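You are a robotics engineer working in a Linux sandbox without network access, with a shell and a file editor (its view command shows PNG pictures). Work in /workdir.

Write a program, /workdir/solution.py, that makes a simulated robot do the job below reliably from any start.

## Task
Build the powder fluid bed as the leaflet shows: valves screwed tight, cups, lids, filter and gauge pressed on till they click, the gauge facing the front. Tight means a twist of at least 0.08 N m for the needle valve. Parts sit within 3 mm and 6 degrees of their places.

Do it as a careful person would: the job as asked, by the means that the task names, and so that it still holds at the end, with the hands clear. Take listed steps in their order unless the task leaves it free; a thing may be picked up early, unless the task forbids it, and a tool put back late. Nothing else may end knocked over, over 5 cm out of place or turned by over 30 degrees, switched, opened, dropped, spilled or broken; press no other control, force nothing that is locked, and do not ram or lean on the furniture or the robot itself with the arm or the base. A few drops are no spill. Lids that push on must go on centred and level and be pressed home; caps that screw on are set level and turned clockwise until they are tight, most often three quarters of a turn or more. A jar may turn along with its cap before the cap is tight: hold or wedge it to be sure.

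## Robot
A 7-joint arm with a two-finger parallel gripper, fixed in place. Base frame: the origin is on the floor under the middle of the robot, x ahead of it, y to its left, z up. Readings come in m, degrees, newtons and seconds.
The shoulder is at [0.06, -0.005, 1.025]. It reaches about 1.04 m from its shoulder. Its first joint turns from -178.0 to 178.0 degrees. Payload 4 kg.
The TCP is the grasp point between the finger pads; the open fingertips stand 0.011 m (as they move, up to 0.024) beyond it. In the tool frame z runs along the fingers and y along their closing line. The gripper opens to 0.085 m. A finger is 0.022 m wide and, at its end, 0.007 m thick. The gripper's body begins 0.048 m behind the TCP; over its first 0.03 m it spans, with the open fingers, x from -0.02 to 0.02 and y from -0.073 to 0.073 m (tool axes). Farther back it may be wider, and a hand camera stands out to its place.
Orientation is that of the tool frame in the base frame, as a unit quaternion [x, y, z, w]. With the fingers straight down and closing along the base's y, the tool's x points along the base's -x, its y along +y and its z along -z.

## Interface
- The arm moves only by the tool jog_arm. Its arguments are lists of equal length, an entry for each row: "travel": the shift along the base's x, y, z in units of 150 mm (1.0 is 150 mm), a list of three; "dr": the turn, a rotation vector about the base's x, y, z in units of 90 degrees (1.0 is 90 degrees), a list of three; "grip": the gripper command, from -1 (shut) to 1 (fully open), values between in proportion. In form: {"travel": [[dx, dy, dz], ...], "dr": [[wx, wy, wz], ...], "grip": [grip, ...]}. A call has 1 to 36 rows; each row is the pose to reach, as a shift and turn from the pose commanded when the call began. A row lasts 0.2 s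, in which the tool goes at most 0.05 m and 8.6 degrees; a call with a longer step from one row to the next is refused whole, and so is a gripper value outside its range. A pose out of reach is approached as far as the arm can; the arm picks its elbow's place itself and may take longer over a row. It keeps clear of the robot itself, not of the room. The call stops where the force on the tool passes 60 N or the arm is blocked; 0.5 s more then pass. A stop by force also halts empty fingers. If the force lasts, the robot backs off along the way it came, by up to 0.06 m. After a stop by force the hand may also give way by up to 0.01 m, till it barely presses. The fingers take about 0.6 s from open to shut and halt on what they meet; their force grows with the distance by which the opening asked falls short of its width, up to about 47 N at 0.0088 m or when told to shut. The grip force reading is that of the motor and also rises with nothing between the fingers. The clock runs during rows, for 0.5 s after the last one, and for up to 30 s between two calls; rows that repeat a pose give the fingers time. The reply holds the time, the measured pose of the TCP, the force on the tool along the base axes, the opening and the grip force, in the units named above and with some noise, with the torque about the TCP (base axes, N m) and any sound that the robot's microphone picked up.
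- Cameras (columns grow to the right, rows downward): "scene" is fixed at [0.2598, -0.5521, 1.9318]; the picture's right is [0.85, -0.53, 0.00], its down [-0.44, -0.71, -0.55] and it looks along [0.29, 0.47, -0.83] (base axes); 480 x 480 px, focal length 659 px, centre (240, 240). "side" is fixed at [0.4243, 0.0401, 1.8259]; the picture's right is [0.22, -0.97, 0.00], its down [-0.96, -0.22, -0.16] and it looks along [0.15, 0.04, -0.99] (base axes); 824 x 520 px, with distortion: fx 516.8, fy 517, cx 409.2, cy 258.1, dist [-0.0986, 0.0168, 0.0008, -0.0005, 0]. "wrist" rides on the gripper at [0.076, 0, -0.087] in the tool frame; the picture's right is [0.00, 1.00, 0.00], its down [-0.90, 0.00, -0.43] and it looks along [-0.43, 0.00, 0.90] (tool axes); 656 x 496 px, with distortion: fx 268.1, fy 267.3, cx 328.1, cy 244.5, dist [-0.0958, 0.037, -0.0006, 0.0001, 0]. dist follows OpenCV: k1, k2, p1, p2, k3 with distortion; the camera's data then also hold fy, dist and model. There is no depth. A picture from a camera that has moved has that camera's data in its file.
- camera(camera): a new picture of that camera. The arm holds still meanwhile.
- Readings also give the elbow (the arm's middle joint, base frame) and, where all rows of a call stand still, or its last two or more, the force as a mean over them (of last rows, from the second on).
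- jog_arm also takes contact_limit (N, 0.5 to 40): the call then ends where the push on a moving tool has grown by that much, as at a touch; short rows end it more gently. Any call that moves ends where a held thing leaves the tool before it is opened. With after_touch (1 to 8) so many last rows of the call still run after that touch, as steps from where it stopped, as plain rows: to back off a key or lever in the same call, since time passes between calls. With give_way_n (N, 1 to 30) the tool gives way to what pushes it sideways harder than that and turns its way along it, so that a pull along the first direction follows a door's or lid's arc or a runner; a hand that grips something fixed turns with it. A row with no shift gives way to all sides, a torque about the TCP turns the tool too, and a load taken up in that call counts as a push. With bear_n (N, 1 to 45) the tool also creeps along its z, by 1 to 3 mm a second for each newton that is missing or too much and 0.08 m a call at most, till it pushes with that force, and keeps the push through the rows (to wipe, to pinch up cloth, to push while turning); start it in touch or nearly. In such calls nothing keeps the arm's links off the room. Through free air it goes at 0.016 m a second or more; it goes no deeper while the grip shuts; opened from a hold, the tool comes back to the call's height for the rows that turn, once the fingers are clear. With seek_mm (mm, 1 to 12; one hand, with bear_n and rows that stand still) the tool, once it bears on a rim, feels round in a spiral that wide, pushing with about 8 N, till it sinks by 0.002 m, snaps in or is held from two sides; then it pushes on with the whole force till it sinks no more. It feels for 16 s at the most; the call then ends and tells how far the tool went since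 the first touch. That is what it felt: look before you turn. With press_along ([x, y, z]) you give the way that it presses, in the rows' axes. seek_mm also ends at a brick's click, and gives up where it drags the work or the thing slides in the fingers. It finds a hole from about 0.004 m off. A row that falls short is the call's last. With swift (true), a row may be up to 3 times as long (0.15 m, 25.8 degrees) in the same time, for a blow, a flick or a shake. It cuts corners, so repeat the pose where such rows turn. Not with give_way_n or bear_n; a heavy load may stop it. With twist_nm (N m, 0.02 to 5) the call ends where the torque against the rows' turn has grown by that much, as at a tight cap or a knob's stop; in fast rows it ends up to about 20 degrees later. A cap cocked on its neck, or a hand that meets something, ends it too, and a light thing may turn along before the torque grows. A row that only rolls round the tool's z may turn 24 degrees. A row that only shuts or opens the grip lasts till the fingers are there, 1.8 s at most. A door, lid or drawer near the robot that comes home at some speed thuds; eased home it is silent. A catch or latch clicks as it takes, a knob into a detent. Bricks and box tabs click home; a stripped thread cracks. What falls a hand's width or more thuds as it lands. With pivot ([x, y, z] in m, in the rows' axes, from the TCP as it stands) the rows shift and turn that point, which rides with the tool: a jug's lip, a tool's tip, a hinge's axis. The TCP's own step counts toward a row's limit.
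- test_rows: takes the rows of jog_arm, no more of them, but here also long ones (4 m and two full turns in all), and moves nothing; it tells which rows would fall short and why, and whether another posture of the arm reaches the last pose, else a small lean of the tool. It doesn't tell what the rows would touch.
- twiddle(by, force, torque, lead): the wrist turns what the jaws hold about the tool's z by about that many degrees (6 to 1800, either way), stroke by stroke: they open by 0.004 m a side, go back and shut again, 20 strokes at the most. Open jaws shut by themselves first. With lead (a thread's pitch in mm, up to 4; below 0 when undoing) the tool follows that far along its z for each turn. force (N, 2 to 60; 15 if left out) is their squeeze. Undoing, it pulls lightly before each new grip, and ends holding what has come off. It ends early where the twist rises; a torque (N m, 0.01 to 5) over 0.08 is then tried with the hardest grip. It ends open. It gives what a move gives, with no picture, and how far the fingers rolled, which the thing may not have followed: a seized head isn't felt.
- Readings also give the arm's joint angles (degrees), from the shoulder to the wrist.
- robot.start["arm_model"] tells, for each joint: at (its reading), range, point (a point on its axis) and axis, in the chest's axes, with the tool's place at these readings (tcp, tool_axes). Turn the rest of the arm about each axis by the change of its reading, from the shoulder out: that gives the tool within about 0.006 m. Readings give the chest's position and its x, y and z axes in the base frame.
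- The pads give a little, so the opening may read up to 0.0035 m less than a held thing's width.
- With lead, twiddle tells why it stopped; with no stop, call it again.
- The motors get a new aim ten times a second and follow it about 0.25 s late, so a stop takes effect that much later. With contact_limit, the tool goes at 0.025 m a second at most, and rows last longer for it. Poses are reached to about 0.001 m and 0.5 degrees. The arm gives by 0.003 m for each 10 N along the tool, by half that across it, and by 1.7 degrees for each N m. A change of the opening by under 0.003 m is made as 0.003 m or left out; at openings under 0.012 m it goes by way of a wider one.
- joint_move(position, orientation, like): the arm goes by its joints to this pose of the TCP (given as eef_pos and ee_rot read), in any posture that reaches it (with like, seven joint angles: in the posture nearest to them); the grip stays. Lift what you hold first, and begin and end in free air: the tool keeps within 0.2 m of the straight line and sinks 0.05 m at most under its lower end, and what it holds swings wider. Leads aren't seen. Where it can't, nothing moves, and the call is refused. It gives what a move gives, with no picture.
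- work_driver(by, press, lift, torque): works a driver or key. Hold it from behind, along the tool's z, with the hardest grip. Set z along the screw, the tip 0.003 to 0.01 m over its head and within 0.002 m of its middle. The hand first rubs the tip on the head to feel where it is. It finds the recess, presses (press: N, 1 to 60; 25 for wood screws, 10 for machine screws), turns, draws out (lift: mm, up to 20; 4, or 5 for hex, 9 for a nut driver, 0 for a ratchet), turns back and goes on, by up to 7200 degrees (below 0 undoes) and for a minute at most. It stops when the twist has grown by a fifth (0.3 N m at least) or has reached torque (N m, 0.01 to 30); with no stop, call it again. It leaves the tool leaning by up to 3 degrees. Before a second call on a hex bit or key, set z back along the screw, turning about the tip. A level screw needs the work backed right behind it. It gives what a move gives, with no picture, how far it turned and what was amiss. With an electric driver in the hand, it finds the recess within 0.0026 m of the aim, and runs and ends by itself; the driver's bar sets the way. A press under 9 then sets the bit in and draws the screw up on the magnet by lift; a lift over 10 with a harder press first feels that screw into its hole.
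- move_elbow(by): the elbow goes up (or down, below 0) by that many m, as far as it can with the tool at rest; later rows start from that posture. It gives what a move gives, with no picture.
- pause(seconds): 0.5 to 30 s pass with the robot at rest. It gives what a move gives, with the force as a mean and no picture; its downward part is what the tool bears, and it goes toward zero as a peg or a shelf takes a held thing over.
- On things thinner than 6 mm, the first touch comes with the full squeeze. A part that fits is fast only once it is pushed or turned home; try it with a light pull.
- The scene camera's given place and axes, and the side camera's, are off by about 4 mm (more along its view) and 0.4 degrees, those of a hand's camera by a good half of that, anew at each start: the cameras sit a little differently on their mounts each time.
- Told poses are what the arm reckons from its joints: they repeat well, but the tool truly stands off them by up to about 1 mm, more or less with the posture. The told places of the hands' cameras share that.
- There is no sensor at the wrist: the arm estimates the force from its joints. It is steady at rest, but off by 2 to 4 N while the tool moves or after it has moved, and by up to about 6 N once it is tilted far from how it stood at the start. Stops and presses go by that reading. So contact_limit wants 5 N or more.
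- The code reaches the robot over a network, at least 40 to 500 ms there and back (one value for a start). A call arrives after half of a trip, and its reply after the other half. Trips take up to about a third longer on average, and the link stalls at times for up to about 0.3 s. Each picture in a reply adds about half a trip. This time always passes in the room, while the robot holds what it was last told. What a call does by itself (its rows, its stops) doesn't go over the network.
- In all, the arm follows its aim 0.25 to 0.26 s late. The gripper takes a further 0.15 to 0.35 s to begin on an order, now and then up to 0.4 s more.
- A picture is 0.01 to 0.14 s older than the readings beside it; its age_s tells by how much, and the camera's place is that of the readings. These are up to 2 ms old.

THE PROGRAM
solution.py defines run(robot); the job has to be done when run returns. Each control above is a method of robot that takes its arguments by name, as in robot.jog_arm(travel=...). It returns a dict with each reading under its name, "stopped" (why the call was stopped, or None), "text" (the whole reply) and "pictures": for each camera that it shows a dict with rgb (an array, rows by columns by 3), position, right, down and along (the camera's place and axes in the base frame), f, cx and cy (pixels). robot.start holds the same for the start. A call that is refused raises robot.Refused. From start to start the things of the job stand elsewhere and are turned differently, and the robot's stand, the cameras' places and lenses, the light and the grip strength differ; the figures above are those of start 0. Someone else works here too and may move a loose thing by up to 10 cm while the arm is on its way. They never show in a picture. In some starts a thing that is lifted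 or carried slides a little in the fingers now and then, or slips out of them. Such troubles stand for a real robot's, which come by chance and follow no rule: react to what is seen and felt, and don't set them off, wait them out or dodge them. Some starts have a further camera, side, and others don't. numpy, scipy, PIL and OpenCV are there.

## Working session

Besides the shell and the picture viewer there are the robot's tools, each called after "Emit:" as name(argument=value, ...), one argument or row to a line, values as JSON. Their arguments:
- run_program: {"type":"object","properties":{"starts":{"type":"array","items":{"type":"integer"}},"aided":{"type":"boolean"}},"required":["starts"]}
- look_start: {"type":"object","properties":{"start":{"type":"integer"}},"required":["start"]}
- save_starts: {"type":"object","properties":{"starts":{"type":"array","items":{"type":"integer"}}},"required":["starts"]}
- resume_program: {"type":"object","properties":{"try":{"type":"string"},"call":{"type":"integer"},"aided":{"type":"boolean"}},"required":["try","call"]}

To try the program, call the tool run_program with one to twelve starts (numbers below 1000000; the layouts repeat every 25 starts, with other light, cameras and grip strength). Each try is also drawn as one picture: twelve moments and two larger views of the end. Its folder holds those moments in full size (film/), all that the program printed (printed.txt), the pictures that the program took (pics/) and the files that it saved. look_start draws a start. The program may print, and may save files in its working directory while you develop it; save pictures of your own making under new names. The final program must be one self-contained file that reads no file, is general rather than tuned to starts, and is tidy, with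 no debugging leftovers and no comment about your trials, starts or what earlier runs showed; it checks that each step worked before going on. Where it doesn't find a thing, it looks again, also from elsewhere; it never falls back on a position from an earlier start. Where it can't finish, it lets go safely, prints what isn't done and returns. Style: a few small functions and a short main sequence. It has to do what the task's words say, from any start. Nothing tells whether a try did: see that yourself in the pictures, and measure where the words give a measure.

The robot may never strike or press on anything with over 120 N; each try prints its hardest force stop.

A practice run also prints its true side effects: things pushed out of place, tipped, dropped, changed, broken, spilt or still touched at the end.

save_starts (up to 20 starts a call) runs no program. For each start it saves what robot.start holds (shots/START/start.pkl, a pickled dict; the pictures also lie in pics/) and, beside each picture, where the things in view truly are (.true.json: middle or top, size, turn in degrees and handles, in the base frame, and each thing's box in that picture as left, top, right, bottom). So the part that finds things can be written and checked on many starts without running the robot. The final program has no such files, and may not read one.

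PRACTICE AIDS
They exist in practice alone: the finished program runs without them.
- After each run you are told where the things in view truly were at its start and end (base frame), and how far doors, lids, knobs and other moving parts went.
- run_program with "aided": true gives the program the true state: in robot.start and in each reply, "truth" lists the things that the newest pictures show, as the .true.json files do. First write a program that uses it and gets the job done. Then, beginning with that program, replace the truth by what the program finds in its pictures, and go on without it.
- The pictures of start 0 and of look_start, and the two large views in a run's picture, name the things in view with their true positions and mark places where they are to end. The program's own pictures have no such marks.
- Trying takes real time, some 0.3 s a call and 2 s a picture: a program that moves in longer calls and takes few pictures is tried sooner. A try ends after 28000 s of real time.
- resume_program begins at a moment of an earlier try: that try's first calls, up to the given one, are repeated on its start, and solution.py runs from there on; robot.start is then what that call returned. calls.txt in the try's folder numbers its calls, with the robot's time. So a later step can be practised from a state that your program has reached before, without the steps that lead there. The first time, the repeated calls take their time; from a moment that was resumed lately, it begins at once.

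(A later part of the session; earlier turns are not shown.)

View /workdir/v/a.png

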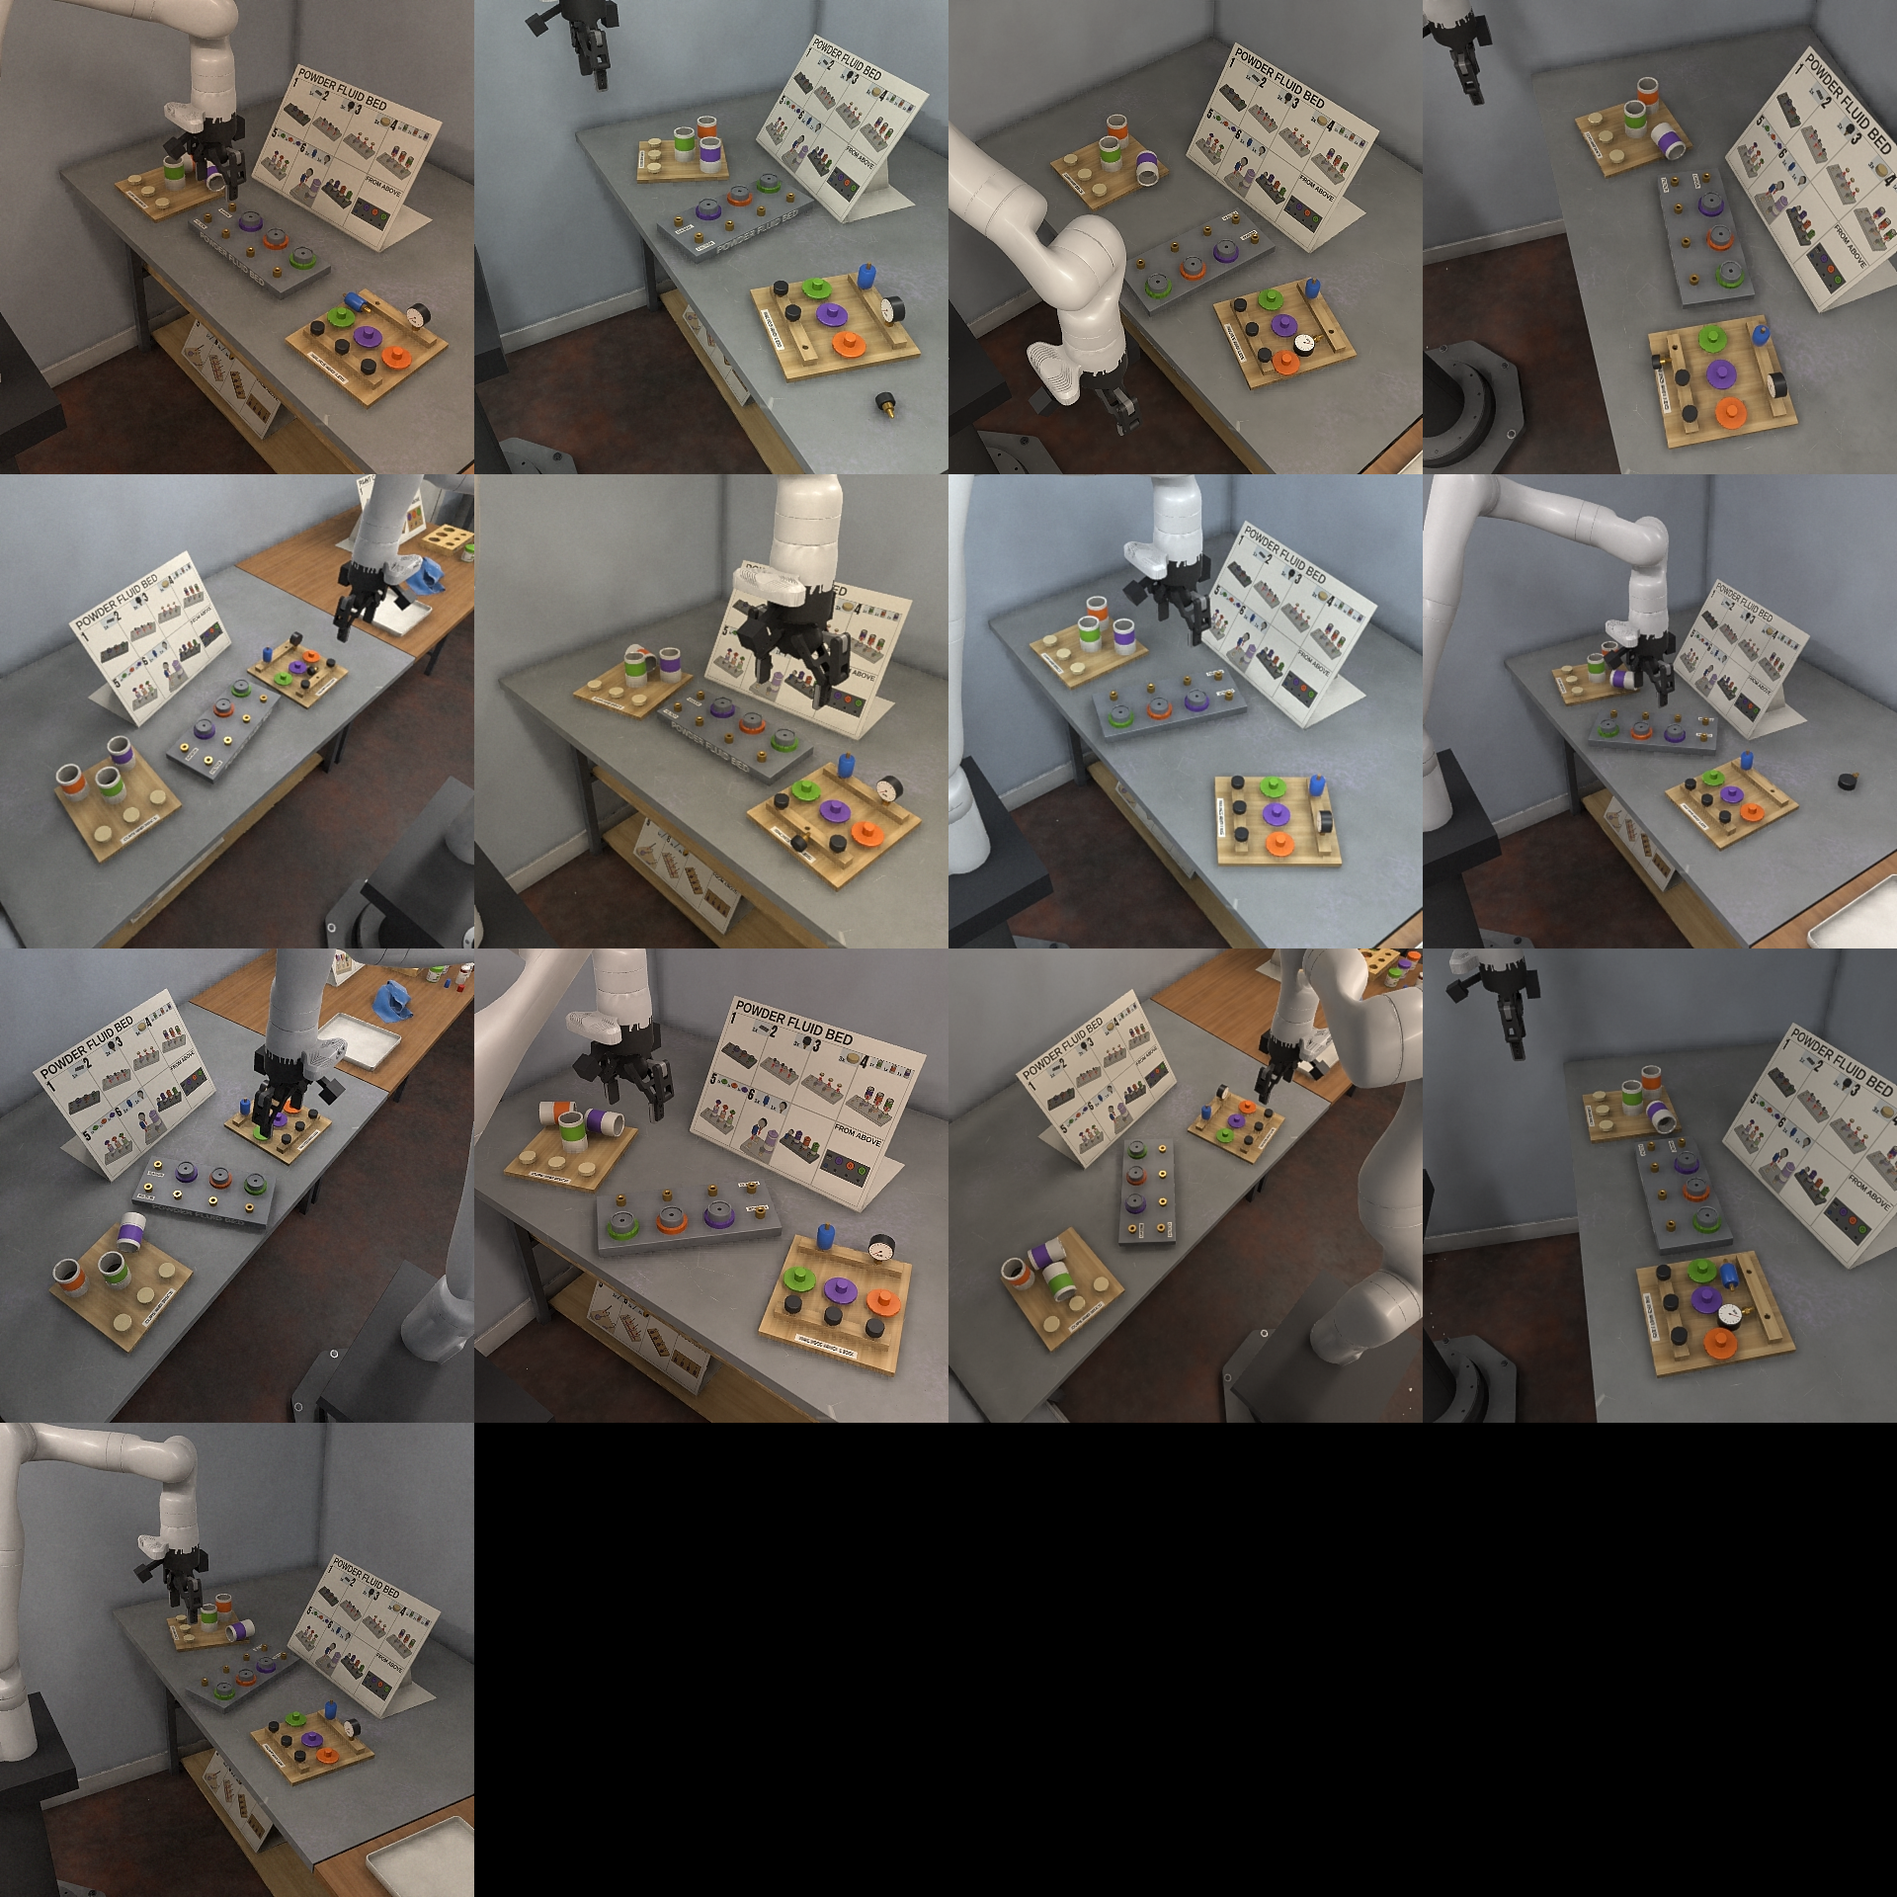

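```bash
cd /workdir && mkdir -p dev && cat > dev/motion0.py <<'EOF'
import numpy as np, os, sys, pickle, time
from scipy.spatial.transform import Rotation as Rot
def unit(v): v=np.asarray(v,float); return v/np.linalg.norm(v)
def down(yaw, tilt=0.0):
    """tool frame; yaw 0: tool x = -base x. tilt>0: fingers lean toward -tool x (away from the camera side)."""
    R0=np.array([[-1,0,0],[0,1,0],[0,0,-1.]])
    return Rot.from_euler('z',yaw,degrees=True).as_matrix()@R0@Rot.from_euler('y',-tilt,degrees=True).as_matrix()
class Arm:
    def __init__(s,robot):
        s.r=robot; s.last=robot.start; s.sync(); s.g=1.0 if s.last['width']>0.08 else s.last['width']/0.0425-1
    def sync(s):
        s.p=np.array(s.last['eef_pos'],float); s.R=Rot.from_quat(s.last['ee_rot']).as_matrix()
    def rows(s,p,R,step=0.04,turn=8.0,hold=0):
        d=np.asarray(p)-s.p; w=Rot.from_matrix(R@s.R.T).as_rotvec(degrees=True)
        n=int(max(1,np.ceil(np.linalg.norm(d)/step),np.ceil(np.linalg.norm(w)/turn)))
        return d,w,n
    def go(s,p,R=None,g=None,step=0.04,turn=8.0,hold=0,**kw):
        R=s.R if R is None else R
        if g is not None: s.g=g
        while True:
            d,w,n=s.rows(p,R,step,turn)
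            m=min(n,36-hold)
            fr=[(i+1)/n for i in range(m)]
            if m==n: fr+= [1.0]*hold
            s.last=s.r.jog_arm(travel=[list(d*f/0.15) for f in fr],dr=[list(w*f/90) for f in fr],grip=[s.g]*len(fr),**kw)
            if s.last['stopped']:
                print('STOP',s.last['stopped']); s.sync(); return s.last
            s.p=s.p+d*fr[-1]; s.R=Rot.from_rotvec(w*fr[-1],degrees=True).as_matrix()@s.R
            if m==n: return s.last
    def grip(s,w,n=1):
        s.g=float(np.clip(w/0.0425-1,-1,1))
        s.last=s.r.jog_arm(travel=[[0,0,0]]*n,dr=[[0,0,0]]*n,grip=[s.g]*n); return s.last
    def snap(s,name,cam='wrist'):
        r=s.r.camera(camera=cam)
        pickle.dump(r,open(name+'.pkl','wb'))
        return r
CAM=np.array([0.076,0,-0.087]); LOOK=unit([-0.431,0,0.902])
def view_pose(target,R,dist):
    return np.asarray(target)-R@LOOK*dist-R@CAM
def find(truth,name): return [t for t in truth if t['name']==name]
EOF
cat dev/motion0.py > solution.py; cat >> solution.py <<'EOF'
def run(robot):
    print(os.getcwd(), os.path.exists('/workdir/dev'), sys.version, os.cpu_count())
    a=Arm(robot); T=robot.start['truth']
    print(type(T), [t['name'] for t in T]); print([m for m in dir(robot) if m[0]!='_'])
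    b=np.array(find(T,'fluid bed base')[0]['centre'])
    r=a.go([0.72,0.1,1.0],down(0,20)); print(r['text']); print(r.keys(), list(r['pictures']))
    a.snap('leaf1')
    r=a.go([0.78,0.06,0.93],down(0,25)); print(r['text']); a.snap('leaf2')
    r=a.go([0.78,0.18,0.93],down(0,25)); a.snap('leaf3')
    r=a.go([0.70,0.1,1.0],down(0,0));
    r=a.go([b[0]+0.03,b[1],0.90],down(0,0)); print(r['text']); a.snap('base1')
    r=a.go([b[0]+0.03,b[1],0.83],down(0,0)); a.snap('base2')
    r=a.go([b[0]+0.03,b[1],0.95],down(0,0));
    r=a.go([0.70,-0.2,0.95],down(0,0)); a.snap('tray1')
    r=a.go([0.70,-0.2,0.86],down(0,0)); a.snap('tray2')
    r=a.go([0.62,-0.2,0.82],down(0,0)); a.snap('tray3')
    r=a.go([0.62,-0.2,0.95],down(0,0));
    r=a.go([0.68,0.45,0.95],down(0,0)); a.snap('cups1')
    r=a.go([0.73,0.45,0.87],down(0,0)); a.snap('cups2')
    r=a.go([0.60,0.42,0.87],down(0,0));
    r=a.go([0.60,0.42,0.80],down(0,0)); a.snap('cups3')
    r=a.go([0.60,0.42,0.95],down(0,0));print(r['text'])
EOF
```

```text
(no output)
```

Emit:
run_program(
  starts=[0],
  aided=true,
)

```text
start 0: the program ran to its end; ended at 39 s after 27 calls; force stops 0; side effects: none; picture: runs/003_start0/film.png
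truly, at the start (base frame, m): fluid bed base middle [0.671, 0.112, 0.765], turned -144.0 degrees; porous disc middle [0.574, 0.482, 0.763], turned 27.0 degrees; porous disc middle [0.604, 0.423, 0.763], turned 27.0 degrees; porous disc middle [0.633, 0.364, 0.763], turned 27.0 degrees; powder cup middle [0.752, 0.43, 0.788], turned -63.0 degrees; cup lid middle [0.673, -0.188, 0.765], turned -78.0 degrees; needle valve middle [0.592, -0.144, 0.772], turned -78.0 degrees; powder cup middle [0.699, 0.537, 0.788], turned -63.0 degrees; cup lid middle [0.704, -0.252, 0.765], turned -164.0 degrees; needle valve middle [0.604, -0.203, 0.772], turned -78.0 degrees; powder cup middle [0.672, 0.457, 0.788], turned -63.0 degrees; cup lid middle [0.659, -0.124, 0.765], turned -78.0 degrees; needle valve middle [0.617, -0.262, 0.772], turned -78.0 degrees; air gauge middle [0.758, -0.216, 0.787], turned -78.0 degrees; air filter middle [0.717, -0.153, 0.766], turned -168.0 degrees
truly, at the end (base frame, m): fluid bed base middle [0.671, 0.112, 0.765], turned -144.0 degrees; porous disc middle [0.574, 0.482, 0.763], turned 27.0 degrees; porous disc middle [0.604, 0.423, 0.763], turned 27.0 degrees; porous disc middle [0.633, 0.364, 0.763], turned 27.0 degrees; powder cup middle [0.752, 0.43, 0.788], turned -63.0 degrees; cup lid middle [0.673, -0.188, 0.765], turned -78.0 degrees; needle valve middle [0.592, -0.144, 0.772], turned -78.0 degrees; powder cup middle [0.699, 0.537, 0.788], turned -63.0 degrees; cup lid middle [0.704, -0.252, 0.765], turned -164.0 degrees; needle valve middle [0.604, -0.203, 0.772], turned -78.0 degrees; powder cup middle [0.672, 0.457, 0.788], turned -63.0 degrees; cup lid middle [0.659, -0.124, 0.765], turned -78.0 degrees; needle valve middle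 [0.617, -0.262, 0.772], turned -78.0 degrees; air gauge middle [0.758, -0.216, 0.787], turned -78.0 degrees; air filter middle [0.717, -0.153, 0.766], turned -168.0 degrees; cup and disc board middle [0.665, 0.453, 0.749], turned -63.0 degrees
/workdir/runs/003_start0 True 3.13.15 (main, Aug  5 2026, 12:25:43) [GCC 15.3.0] 2
<class 'list'> ['fluid bed base', 'porous disc', 'porous disc', 'porous disc', 'powder cup', 'cup lid', 'needle valve', 'powder cup', 'cup lid', 'needle valve', 'powder cup', 'cup lid', 'needle valve', 'air gauge', 'air filter']
['Refused', 'start']
time: 2.5
eef_pos: [0.7203, 0.0993, 0.999]
ee_rot: [0.001, 0.985, -0.001, 0.173]
contact_force: [-1.6, -0.3, 0.9]
wrist_torque: [-0.28, -0.27, -0.04]
width: 0.0851
gripper_force: 0.0
joint angles: [-1.6, 39.9, -24.1, 64.2, 23.5, 60.4, 156.7]
elbow: [0.3278, -0.0139, 1.3489]
joints allow a turn about the tool's z of: [360.0, -30.0]
chest position: [0.0, 0.0, 1.0247]
chest axes: [[1.0, 0.0, 0.0], [0.0, 1.0, 0.0], [0.0, 0.0, 1.0]]
dict_keys(['stopped', 'text', 'time', 'eef_pos', 'ee_rot', 'contact_force', 'wrist_torque', 'width', 'gripper_force', 'joint angles', 'elbow', "joints allow a turn about the tool's z of", 'chest position', 'chest axes', 'truth', 'pictures']) []
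time: 4.3
eef_pos: [0.78, 0.0605, 0.9306]
ee_rot: [0.001, 0.976, 0.002, 0.217]
contact_force: [-3.0, -0.1, 0.4]
wrist_torque: [-0.12, -0.58, 0.01]
width: 0.0851
gripper_force: 0.0
joint angles: [-4.9, 47.2, -22.6, 65.1, 26.7, 47.0, 158.3]
elbow: [0.366, -0.032, 1.3122]
joints allow a turn about the tool's z of: [360.0, -30.0]
chest position: [0.0, 0.0, 1.0247]
chest axes: [[1.0, 0.0, 0.0], [0.0, 1.0, 0.0], [0.0, 0.0, 1.0]]
time: 10.1
eef_pos: [0.7004, 0.1121, 0.9003]
ee_rot: [-0.001, 1.0, 0.0, 0.001]
contact_force: [-1.8, -0.3, 1.9]
wrist_torque: [0.1, -0.37, -0.11]
width: 0.0851
gripper_force: 0.4
joint angles: [2.7, 55.9, -20.9, 46.5, 17.5, 79.8, 162.2]
elbow: [0.407, 0.0111, 1.2629]
joints allow a turn about the tool's z of: [360.0, -20.0]
chest position: [0.0, 0.0, 1.0247]
chest axes: [[1.0, 0.0, 0.0], [0.0, 1.0, 0.0], [0.0, 0.0, 1.0]]
time: 38.8
eef_pos: [0.546, 0.3175, 1.0093]
ee_rot: [0.004, 1.0, 0.002, 0.006]
contact_force: [-2.5, -1.4, 1.2]
wrist_torque: [0.04, -0.43, -0.19]
width: 0.0851
gripper_force: 0.1
joint angles: [7.7, 60.6, -87.2, 55.8, 64.3, 103.5, 113.7]
elbow: [0.422, 0.0369, 1.237]
joints allow a turn about the tool's z of: [310.0, -60.0]
chest position: [0.0, 0.0, 1.0247]
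chest axes: [[1.0, 0.0, 0.0], [0.0, 1.0, 0.0], [0.0, 0.0, 1.0]]
```

```bash
cd /workdir/runs/003_start0 && ls . pics film; cat calls.txt | cut -c1-250; python3 -c "
import pickle,glob
for n in 'leaf1 leaf2 leaf3 base1 base2 tray1 tray2 tray3 cups1 cups2 cups3'.split():
    r=pickle.load(open(n+'.pkl','rb')); print(n,r['time'],r['eef_pos'],r['ee_rot'],r['joint angles'],r['stopped'])
print(r['text'])
"
```

```text
.:
base1.pkl
base2.pkl
calls.txt
cups1.pkl
cups2.pkl
cups3.pkl
film
film.png
leaf1.pkl
leaf2.pkl
leaf3.pkl
pics
printed.txt
solution.py
tray1.pkl
tray2.pkl
tray3.pkl

film:
00_0s.png
01_7s.png
02_7s.png
03_12s.png
04_19s.png
05_19s.png
06_25s.png
07_25s.png
08_30s.png
09_36s.png
10_36s.png
11_39s.png

pics:
000_scene.json
000_scene.png
000_side.json
000_side.png
000_wrist.json
000_wrist.png
002_wrist.json
002_wrist.png
004_wrist.json
004_wrist.png
007_wrist.json
007_wrist.png
010_wrist.json
010_wrist.png
013_wrist.json
013_wrist.png
017_wrist.json
017_wrist.png
019_wrist.json
019_wrist.png
021_wrist.json
021_wrist.png
026_wrist.json
026_wrist.png
028_wrist.json
028_wrist.png
032_wrist.json
032_wrist.png
1 2.5 s jog_arm
2 2.8 s camera
3 4.3 s jog_arm
4 4.6 s camera
5 6.5 s jog_arm
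6 6.8 s camera
7 8.7 s jog_arm
8 10.1 s jog_arm
9 10.3 s camera
10 11.7 s jog_arm
11 12.0 s camera
12 14.3 s jog_arm
13 18.5 s jog_arm
14 18.8 s camera
15 20.3 s jog_arm
16 20.6 s camera
17 22.2 s jog_arm
18 22.5 s camera
19 25.0 s jog_arm
20 30.1 s jog_arm
21 30.4 s camera
22 32.1 s jog_arm
23 32.3 s camera
24 34.8 s jog_arm
25 36.0 s jog_arm
26 36.3 s camera
27 38.8 s jog_armTraceback (most recent call last):
  File "<string>", line 4, in <module>
    r=pickle.load(open(n+'.pkl','rb')); print(n,r['time'],r['eef_pos'],r['ee_rot'],r['joint angles'],r['stopped'])
                                                ~^^^^^^^^
KeyError: 'time'
```

View /workdir/runs/003_start0/film.png

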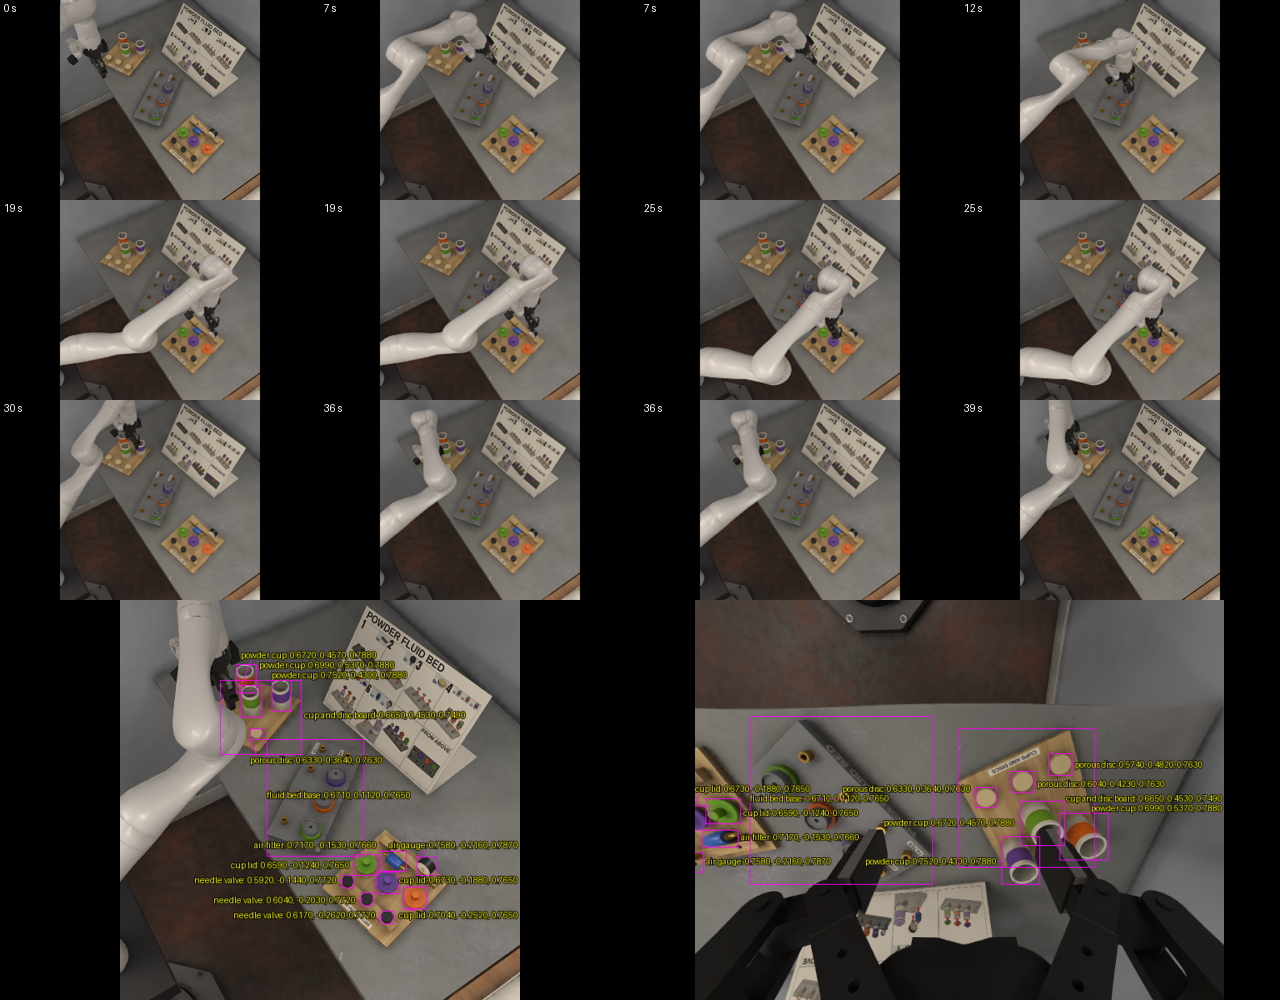

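```bash
cd /workdir/runs/003_start0 && python3 -c "
import pickle,glob,cv2,numpy as np
ims=[]
for n in 'leaf1 leaf2 leaf3 base1 base2 tray1 tray2 tray3 cups1 cups2 cups3'.split():
    r=pickle.load(open(n+'.pkl','rb')); p=r['pictures']['wrist']; print(n,r.keys(),r['text'],p['position'],p['along'])
    cv2.imwrite('/workdir/v/'+n+'.png',cv2.resize(p['rgb'][::-1,::-1,::-1],None,fx=2.5,fy=2.5,interpolation=cv2.INTER_CUBIC))
"
```

```text
leaf1 dict_keys(['stopped', 'text', 'taken', 'truth', 'pictures']) taken [0.6183 0.0998 1.0553] [ 0.7143 -0.002  -0.6998]
leaf2 dict_keys(['stopped', 'text', 'taken', 'truth', 'pictures']) taken [0.6733 0.0595 0.9764] [ 0.7731  0.0028 -0.6344]
leaf3 dict_keys(['stopped', 'text', 'taken', 'truth', 'pictures']) taken [0.6739 0.1793 0.977 ] [ 0.7728  0.0024 -0.6346]
base1 dict_keys(['stopped', 'text', 'taken', 'truth', 'pictures']) taken [0.6238 0.1111 0.9866] [ 0.4318  0.0027 -0.902 ]
base2 dict_keys(['stopped', 'text', 'taken', 'truth', 'pictures']) taken [0.6242 0.111  0.9165] [ 0.4314  0.0024 -0.9021]
tray1 dict_keys(['stopped', 'text', 'taken', 'truth', 'pictures']) taken [ 0.6226 -0.1862  1.0361] [ 4.330e-01 -1.000e-04 -9.014e-01]
tray2 dict_keys(['stopped', 'text', 'taken', 'truth', 'pictures']) taken [ 0.6221 -0.1857  0.9463] [ 4.328e-01 -1.000e-04 -9.015e-01]
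tray3 dict_keys(['stopped', 'text', 'taken', 'truth', 'pictures']) taken [ 0.5421 -0.1863  0.9063] [ 4.330e-01  2.000e-04 -9.014e-01]
cups1 dict_keys(['stopped', 'text', 'taken', 'truth', 'pictures']) taken [0.5895 0.3483 1.0349] [ 0.4383 -0.     -0.8988]
cups2 dict_keys(['stopped', 'text', 'taken', 'truth', 'pictures']) taken [0.5988 0.3471 1.0165] [ 0.4445  0.0029 -0.8957]
cups3 dict_keys(['stopped', 'text', 'taken', 'truth', 'pictures']) taken [0.4692 0.3169 0.9462] [ 0.4423  0.0014 -0.8968]
```

View /workdir/v/leaf2.png

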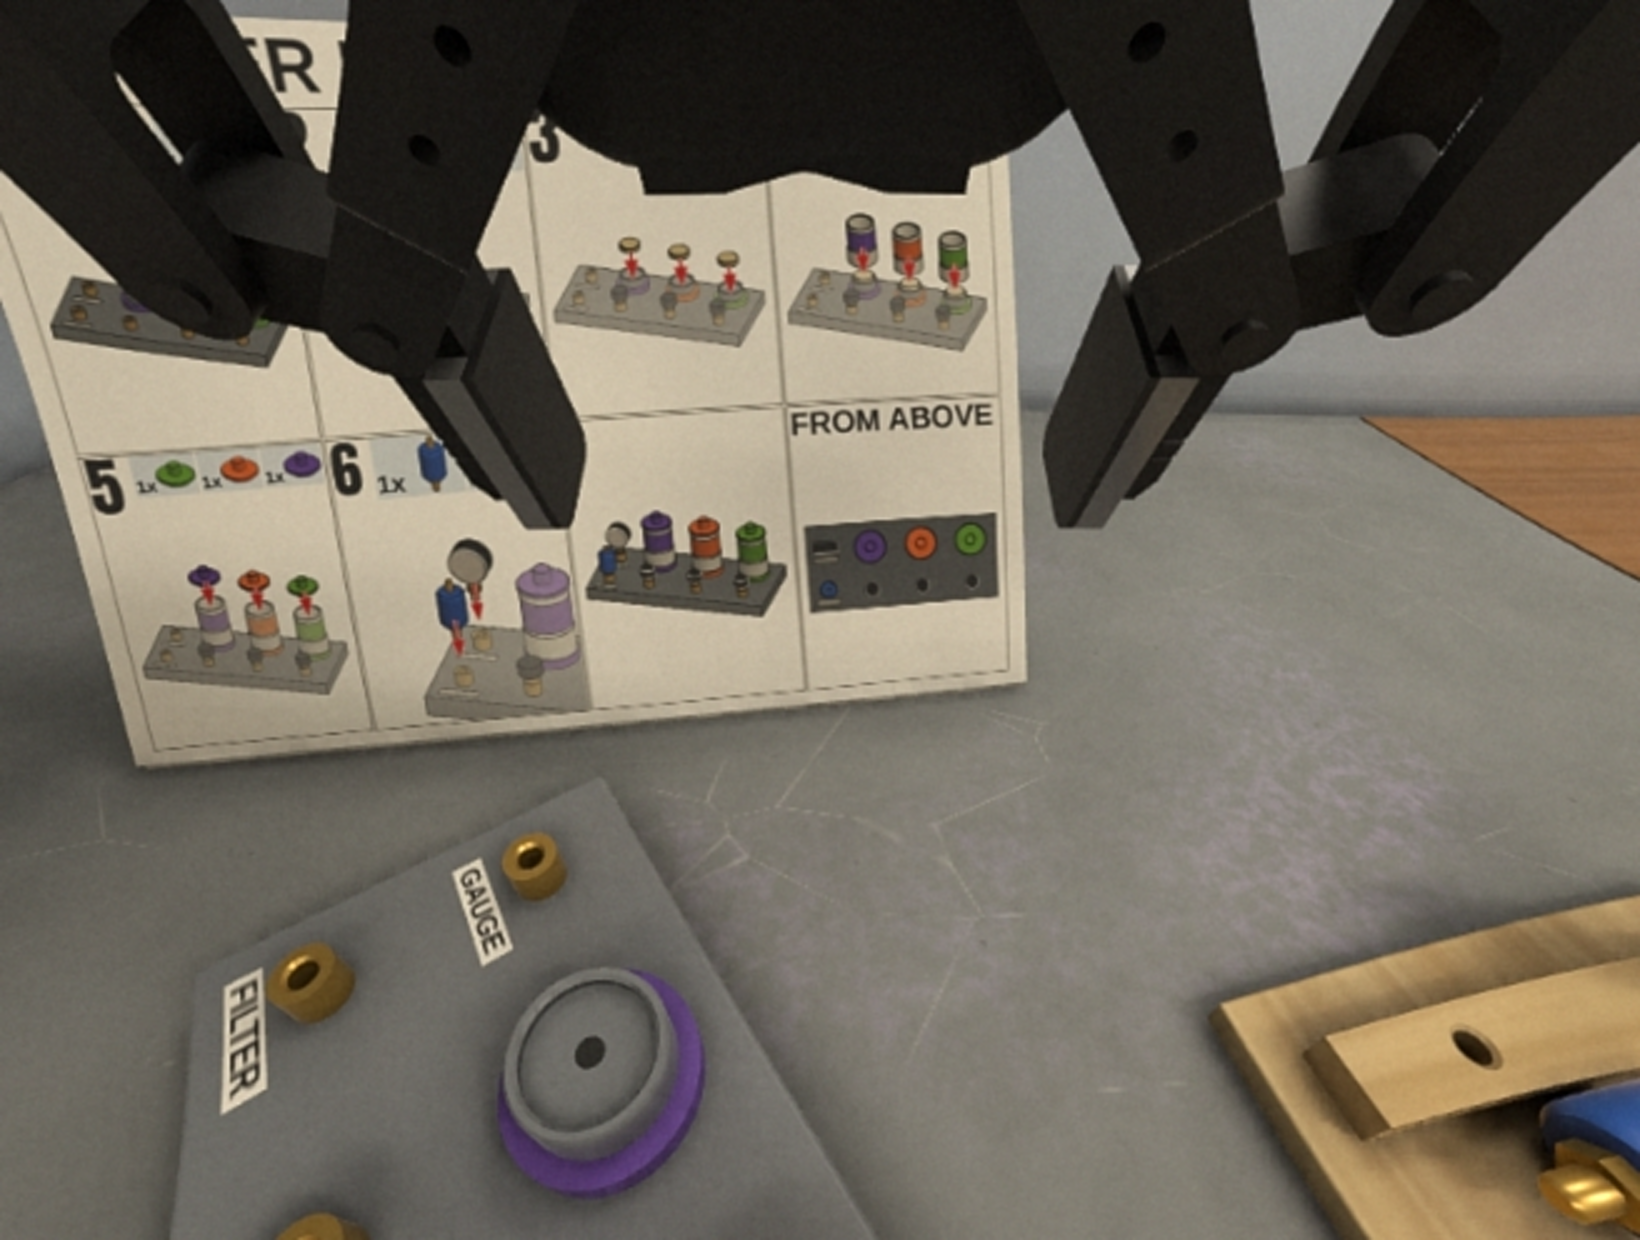

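View /workdir/v/base2.png

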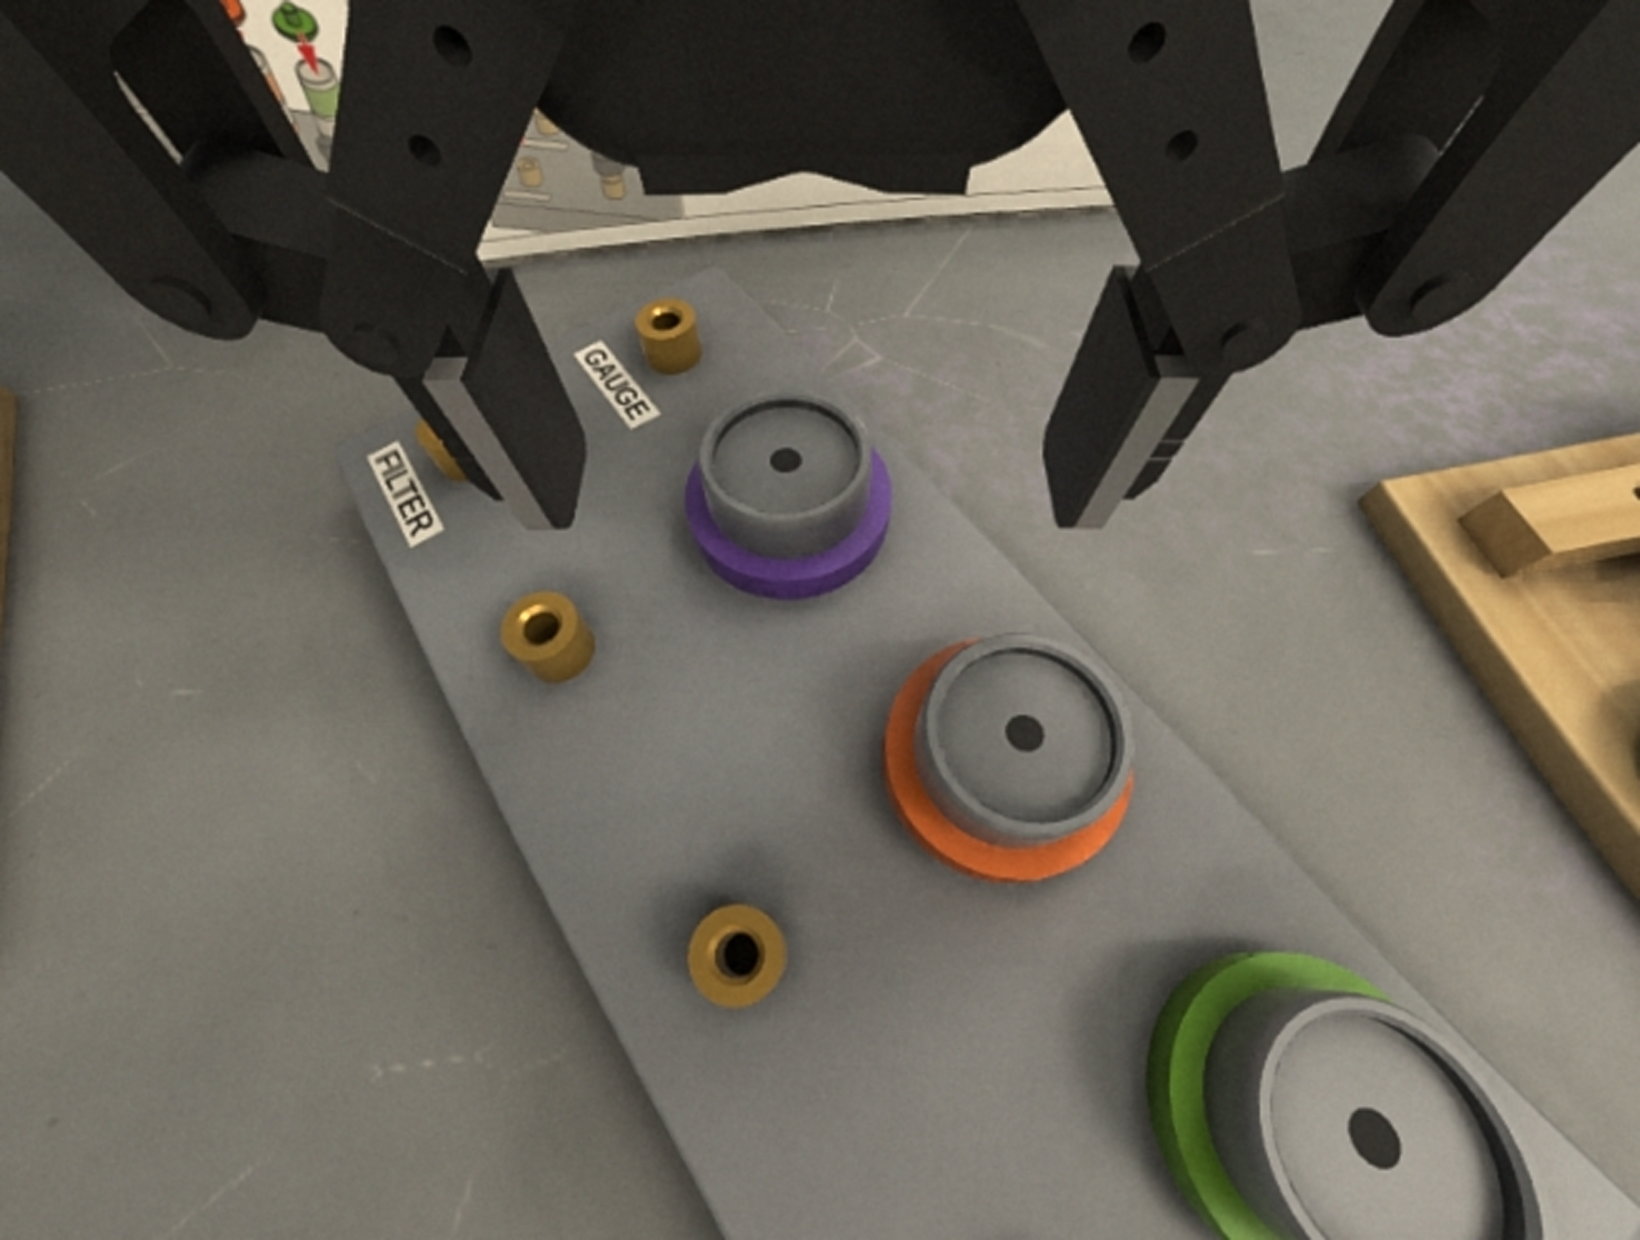

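View /workdir/v/tray3.png

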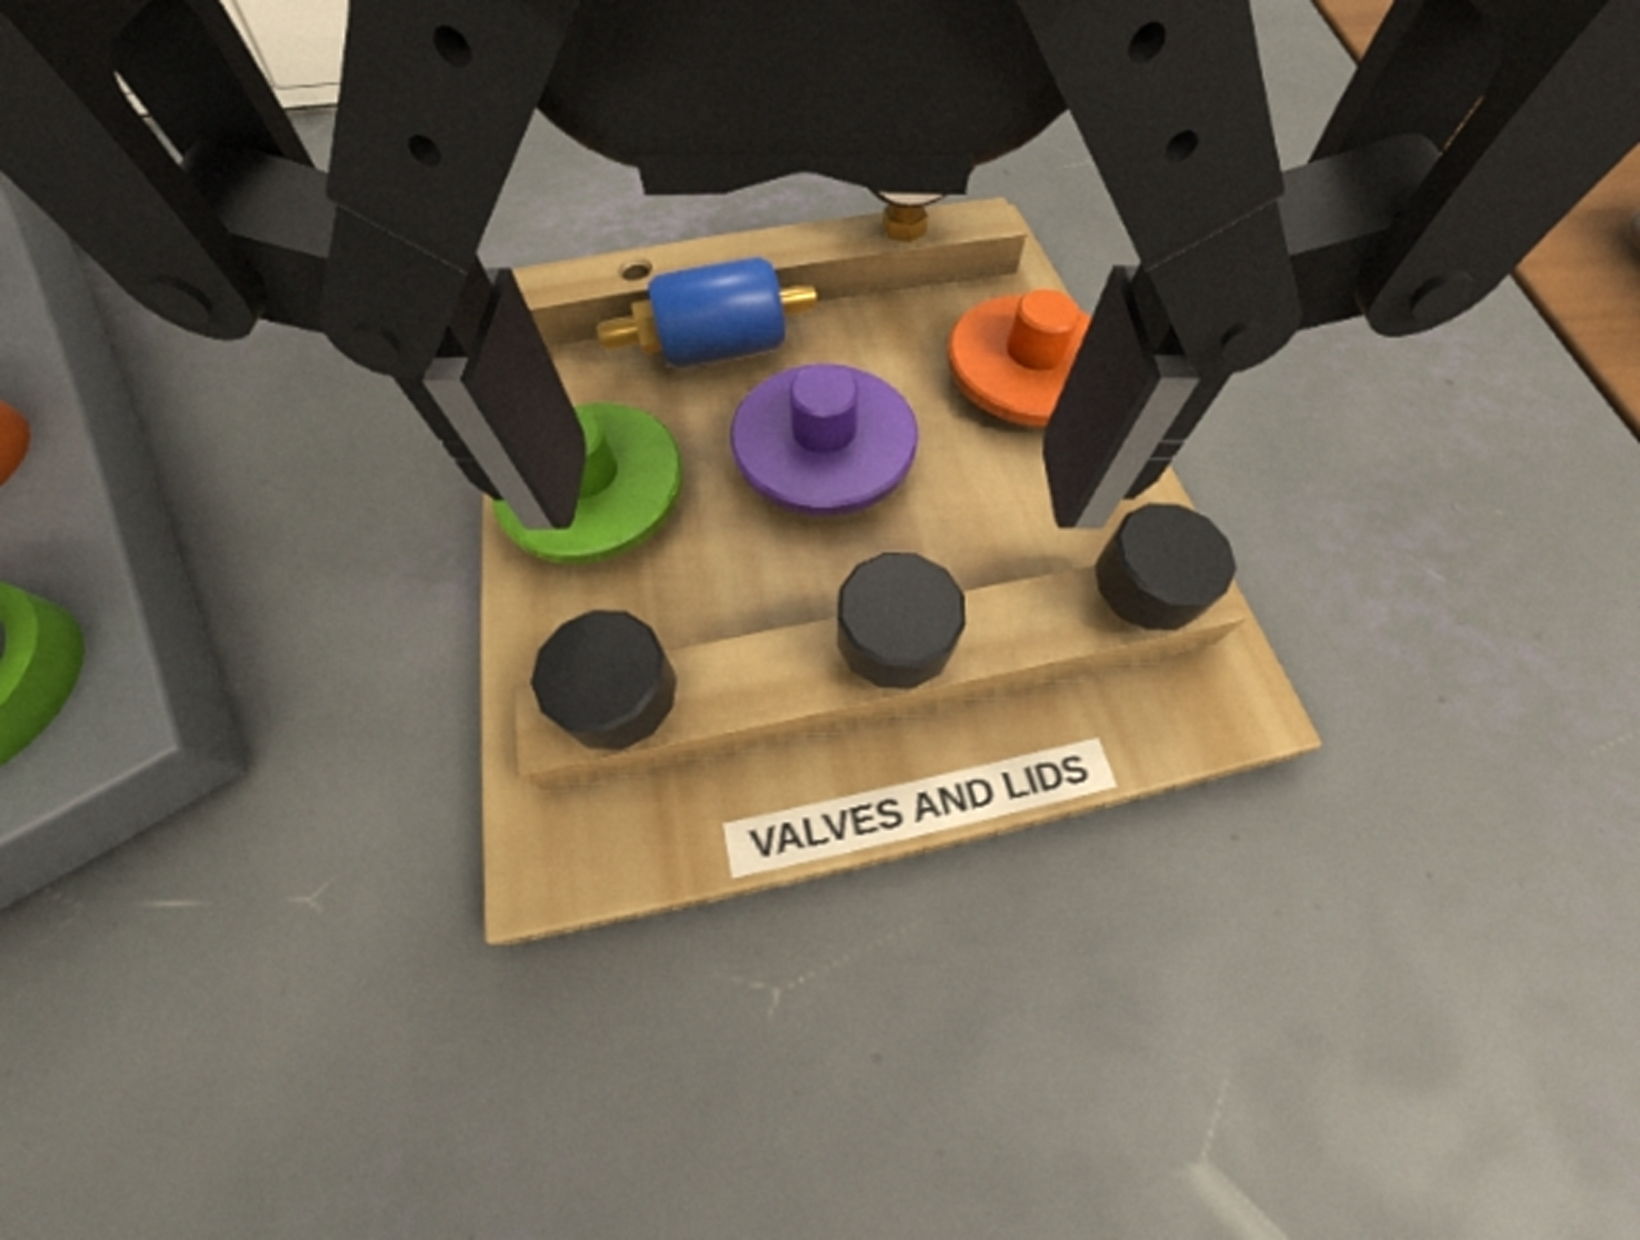

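```bash
cd /workdir
cat > dev/kin.py <<'EOF'
import numpy as np, pickle
from scipy.spatial.transform import Rotation as Rot
def unit(v): v=np.asarray(v,float); return v/np.linalg.norm(v,axis=-1,keepdims=True)
def turn(axis,deg): return Rot.from_rotvec(unit(axis)*np.radians(deg)).as_matrix()
S=np.array([0.06,0,1.025]); UP=np.array([0,0,1.])
def posture(p,z):
    W=p-0.3095*z; d=W-S; D=min(np.linalg.norm(d),0.7345); u=unit(d)
    side=unit(np.cross(UP,u)); a=(0.4208**2-0.3144**2+D*D)/(2*D)
    E=S+a*u+np.sqrt(0.4208**2-a*a)*np.cross(u,side)
    f=unit(W-E); hinge=unit(np.cross(f,z))
    return np.linalg.norm(d),np.degrees(np.arccos(f@z)),np.degrees(np.arctan2(np.cross(side,hinge)@f,side@hinge)),np.cross(hinge,-z)*1.0,E
def roll_of(p,R):
    x0=posture(p,R[:,2])[3]
    return np.degrees(np.arctan2(np.cross(x0,R[:,0])@R[:,2],x0@R[:,0]))
def frame(p,z,roll):
    z=unit(z); x=turn(z,roll)@posture(np.asarray(p,float),z)[3]
    return np.column_stack([x,np.cross(z,x),z])
if __name__=='__main__':
    for s in range(25):
        d=pickle.load(open(f'shots/{s}/start.pkl','rb'))
        p=np.array(d['eef_pos']);R=Rot.from_quat(d['ee_rot']).as_matrix()
        q=posture(p,R[:,2]); print(s,np.round(q[:3],2),q[3].round(2),round(roll_of(p,R)),d['joint angles'],d['arm_model']['point'][0])
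EOF
python3 dev/kin.py
```

```text
0 [ 0.55 82.27 -0.  ] [0.91 0.42 0.  ] -155 [1.5, 15.2, -30.8, 84.1, 7.8, 82.8, 147.7] [0.06, 0.0, -0.1284]
1 [ 0.61 86.12  0.  ] [ 0.82 -0.57  0.  ] 145 [-17.6, 26.3, 29.1, 69.4, -12.5, 87.3, -135.2] [0.06, 0.0, -0.1284]
2 [ 0.54 79.44  0.11] [ 0.92 -0.38 -0.  ] 158 [9.1, 16.5, 42.8, 87.3, -11.4, 80.7, -145.6] [0.06, 0.0, -0.1284]
3 [ 0.57 75.9   0.  ] [ 0.98 -0.22  0.  ] 167 [13.4, 28.7, 42.8, 79.9, -19.4, 78.9, -150.5] [0.06, 0.0, -0.1284]
4 [ 0.55 71.24  0.  ] [0.96 0.28 0.  ] -164 [-13.5, 34.4, -50.9, 81.8, 26.8, 76.4, 141.3] [0.06, 0.0, -0.1284]
5 [ 0.55 78.49 -0.  ] [ 0.46 -0.89  0.  ] 117 [-62.9, 16.7, 0.2, 84.7, -0.1, 78.5, -116.9] [0.06, 0.0, -0.1284]
6 [ 0.53 73.49  0.  ] [ 0.46 -0.89  0.  ] 117 [-61.4, 17.6, 2.0, 88.9, -0.6, 73.5, -116.5] [0.06, 0.0, -0.1284]
7 [5.300e-01 7.621e+01 1.000e-02] [ 0.73 -0.68 -0.  ] 137 [-38.3, 14.9, 6.5, 89.1, -1.7, 76.2, -135.1] [0.06, 0.0, -0.1284]
8 [ 0.58 76.57  0.  ] [0.86 0.51 0.  ] -149 [14.8, 28.5, -26.0, 76.6, 12.4, 77.7, 139.3] [0.06, 0.0, -0.1284]
9 [ 0.56 79.12 -0.  ] [0.96 0.29 0.  ] -163 [-20.5, 31.0, -62.7, 80.3, 27.4, 84.9, 138.9] [0.06, 0.0, -0.1284]
10 [ 0.51 67.19  0.08] [0.95 0.31 0.  ] -162 [-15.2, 25.7, -48.3, 93.0, 20.1, 70.4, 142.8] [0.06, 0.0, -0.1284]
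11 [ 0.6  75.93 -0.  ] [0.84 0.55 0.  ] -147 [26.4, 32.5, -12.1, 71.9, 6.7, 76.3, 141.7] [0.06, 0.0, -0.1284]
12 [ 0.56 70.77  0.  ] [ 0.99 -0.11  0.  ] 174 [19.4, 29.7, 41.5, 83.9, -20.0, 73.9, -156.1] [0.06, 0.0, -0.1284]
13 [ 0.53 76.9   0.  ] [0.95 0.32 0.  ] -162 [-24.6, 24.1, -63.2, 88.4, 21.7, 80.8, 139.9] [0.06, 0.0, -0.1284]
14 [ 0.52 68.38  0.  ] [ 0.38 -0.92  0.  ] 113 [-66.8, 20.8, 1.2, 90.8, -0.4, 68.4, -111.9] [0.06, 0.0, -0.1284]
15 [ 0.51 66.8   0.  ] [0.77 0.63 0.  ] -141 [28.2, 19.6, -14.9, 94.0, 5.4, 67.1, 135.7] [0.06, 0.0, -0.1284]
16 [ 0.52 75.31 -0.  ] [ 0.99 -0.16  0.  ] 171 [118.6, -47.1, 78.5, 93.0, 46.2, 96.2, 141.3] [0.06, 0.0, -0.1284]
17 [ 0.59 79.32  0.  ] [ 0.91 -0.41  0.  ] 156 [0.2, 28.1, 40.9, 76.6, -18.2, 81.8, -140.1] [0.06, 0.0, -0.1284]
18 [ 0.58 84.43  0.  ] [ 0.99 -0.12  0.  ] 173 [14.4, 19.2, 31.3, 78.2, -9.9, 85.3, -163.7] [0.06, 0.0, -0.1284]
19 [ 0.56 71.22  0.  ] [ 0.94 -0.35  0.  ] 159 [4.9, 30.1, 41.6, 83.2, -20.2, 74.3, -141.7] [0.06, 0.0, -0.1284]
20 [ 0.52 76.67 -0.1 ] [ 0.99 -0.1   0.  ] 174 [121.2, -45.1, 79.6, 91.9, 44.6, 95.9, 140.1] [0.06, 0.0, -0.1284]
21 [5.30e-01 6.87e+01 1.00e-02] [ 1.    0.07 -0.  ] -176 [-33.7, 37.8, -65.3, 86.9, 34.7, 77.7, 145.6] [0.06, 0.0, -0.1284]
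22 [ 5.800e-01  7.729e+01 -3.000e-02] [ 0.83 -0.56  0.  ] 146 [-16.5, 27.3, 28.5, 77.1, -12.9, 78.6, -135.3] [0.06, 0.0, -0.1284]
23 [ 0.52 74.06 -0.  ] [0.9  0.43 0.  ] -154 [-4.7, 18.6, -40.9, 90.7, 12.5, 75.4, 142.0] [0.06, 0.0, -0.1284]
24 [5.600e-01 8.464e+01 5.000e-02] [ 0.9  -0.44  0.  ] 154 [0.1, 13.3, 34.2, 83.6, -7.5, 85.3, -146.0] [0.06, 0.0, -0.1284]
```

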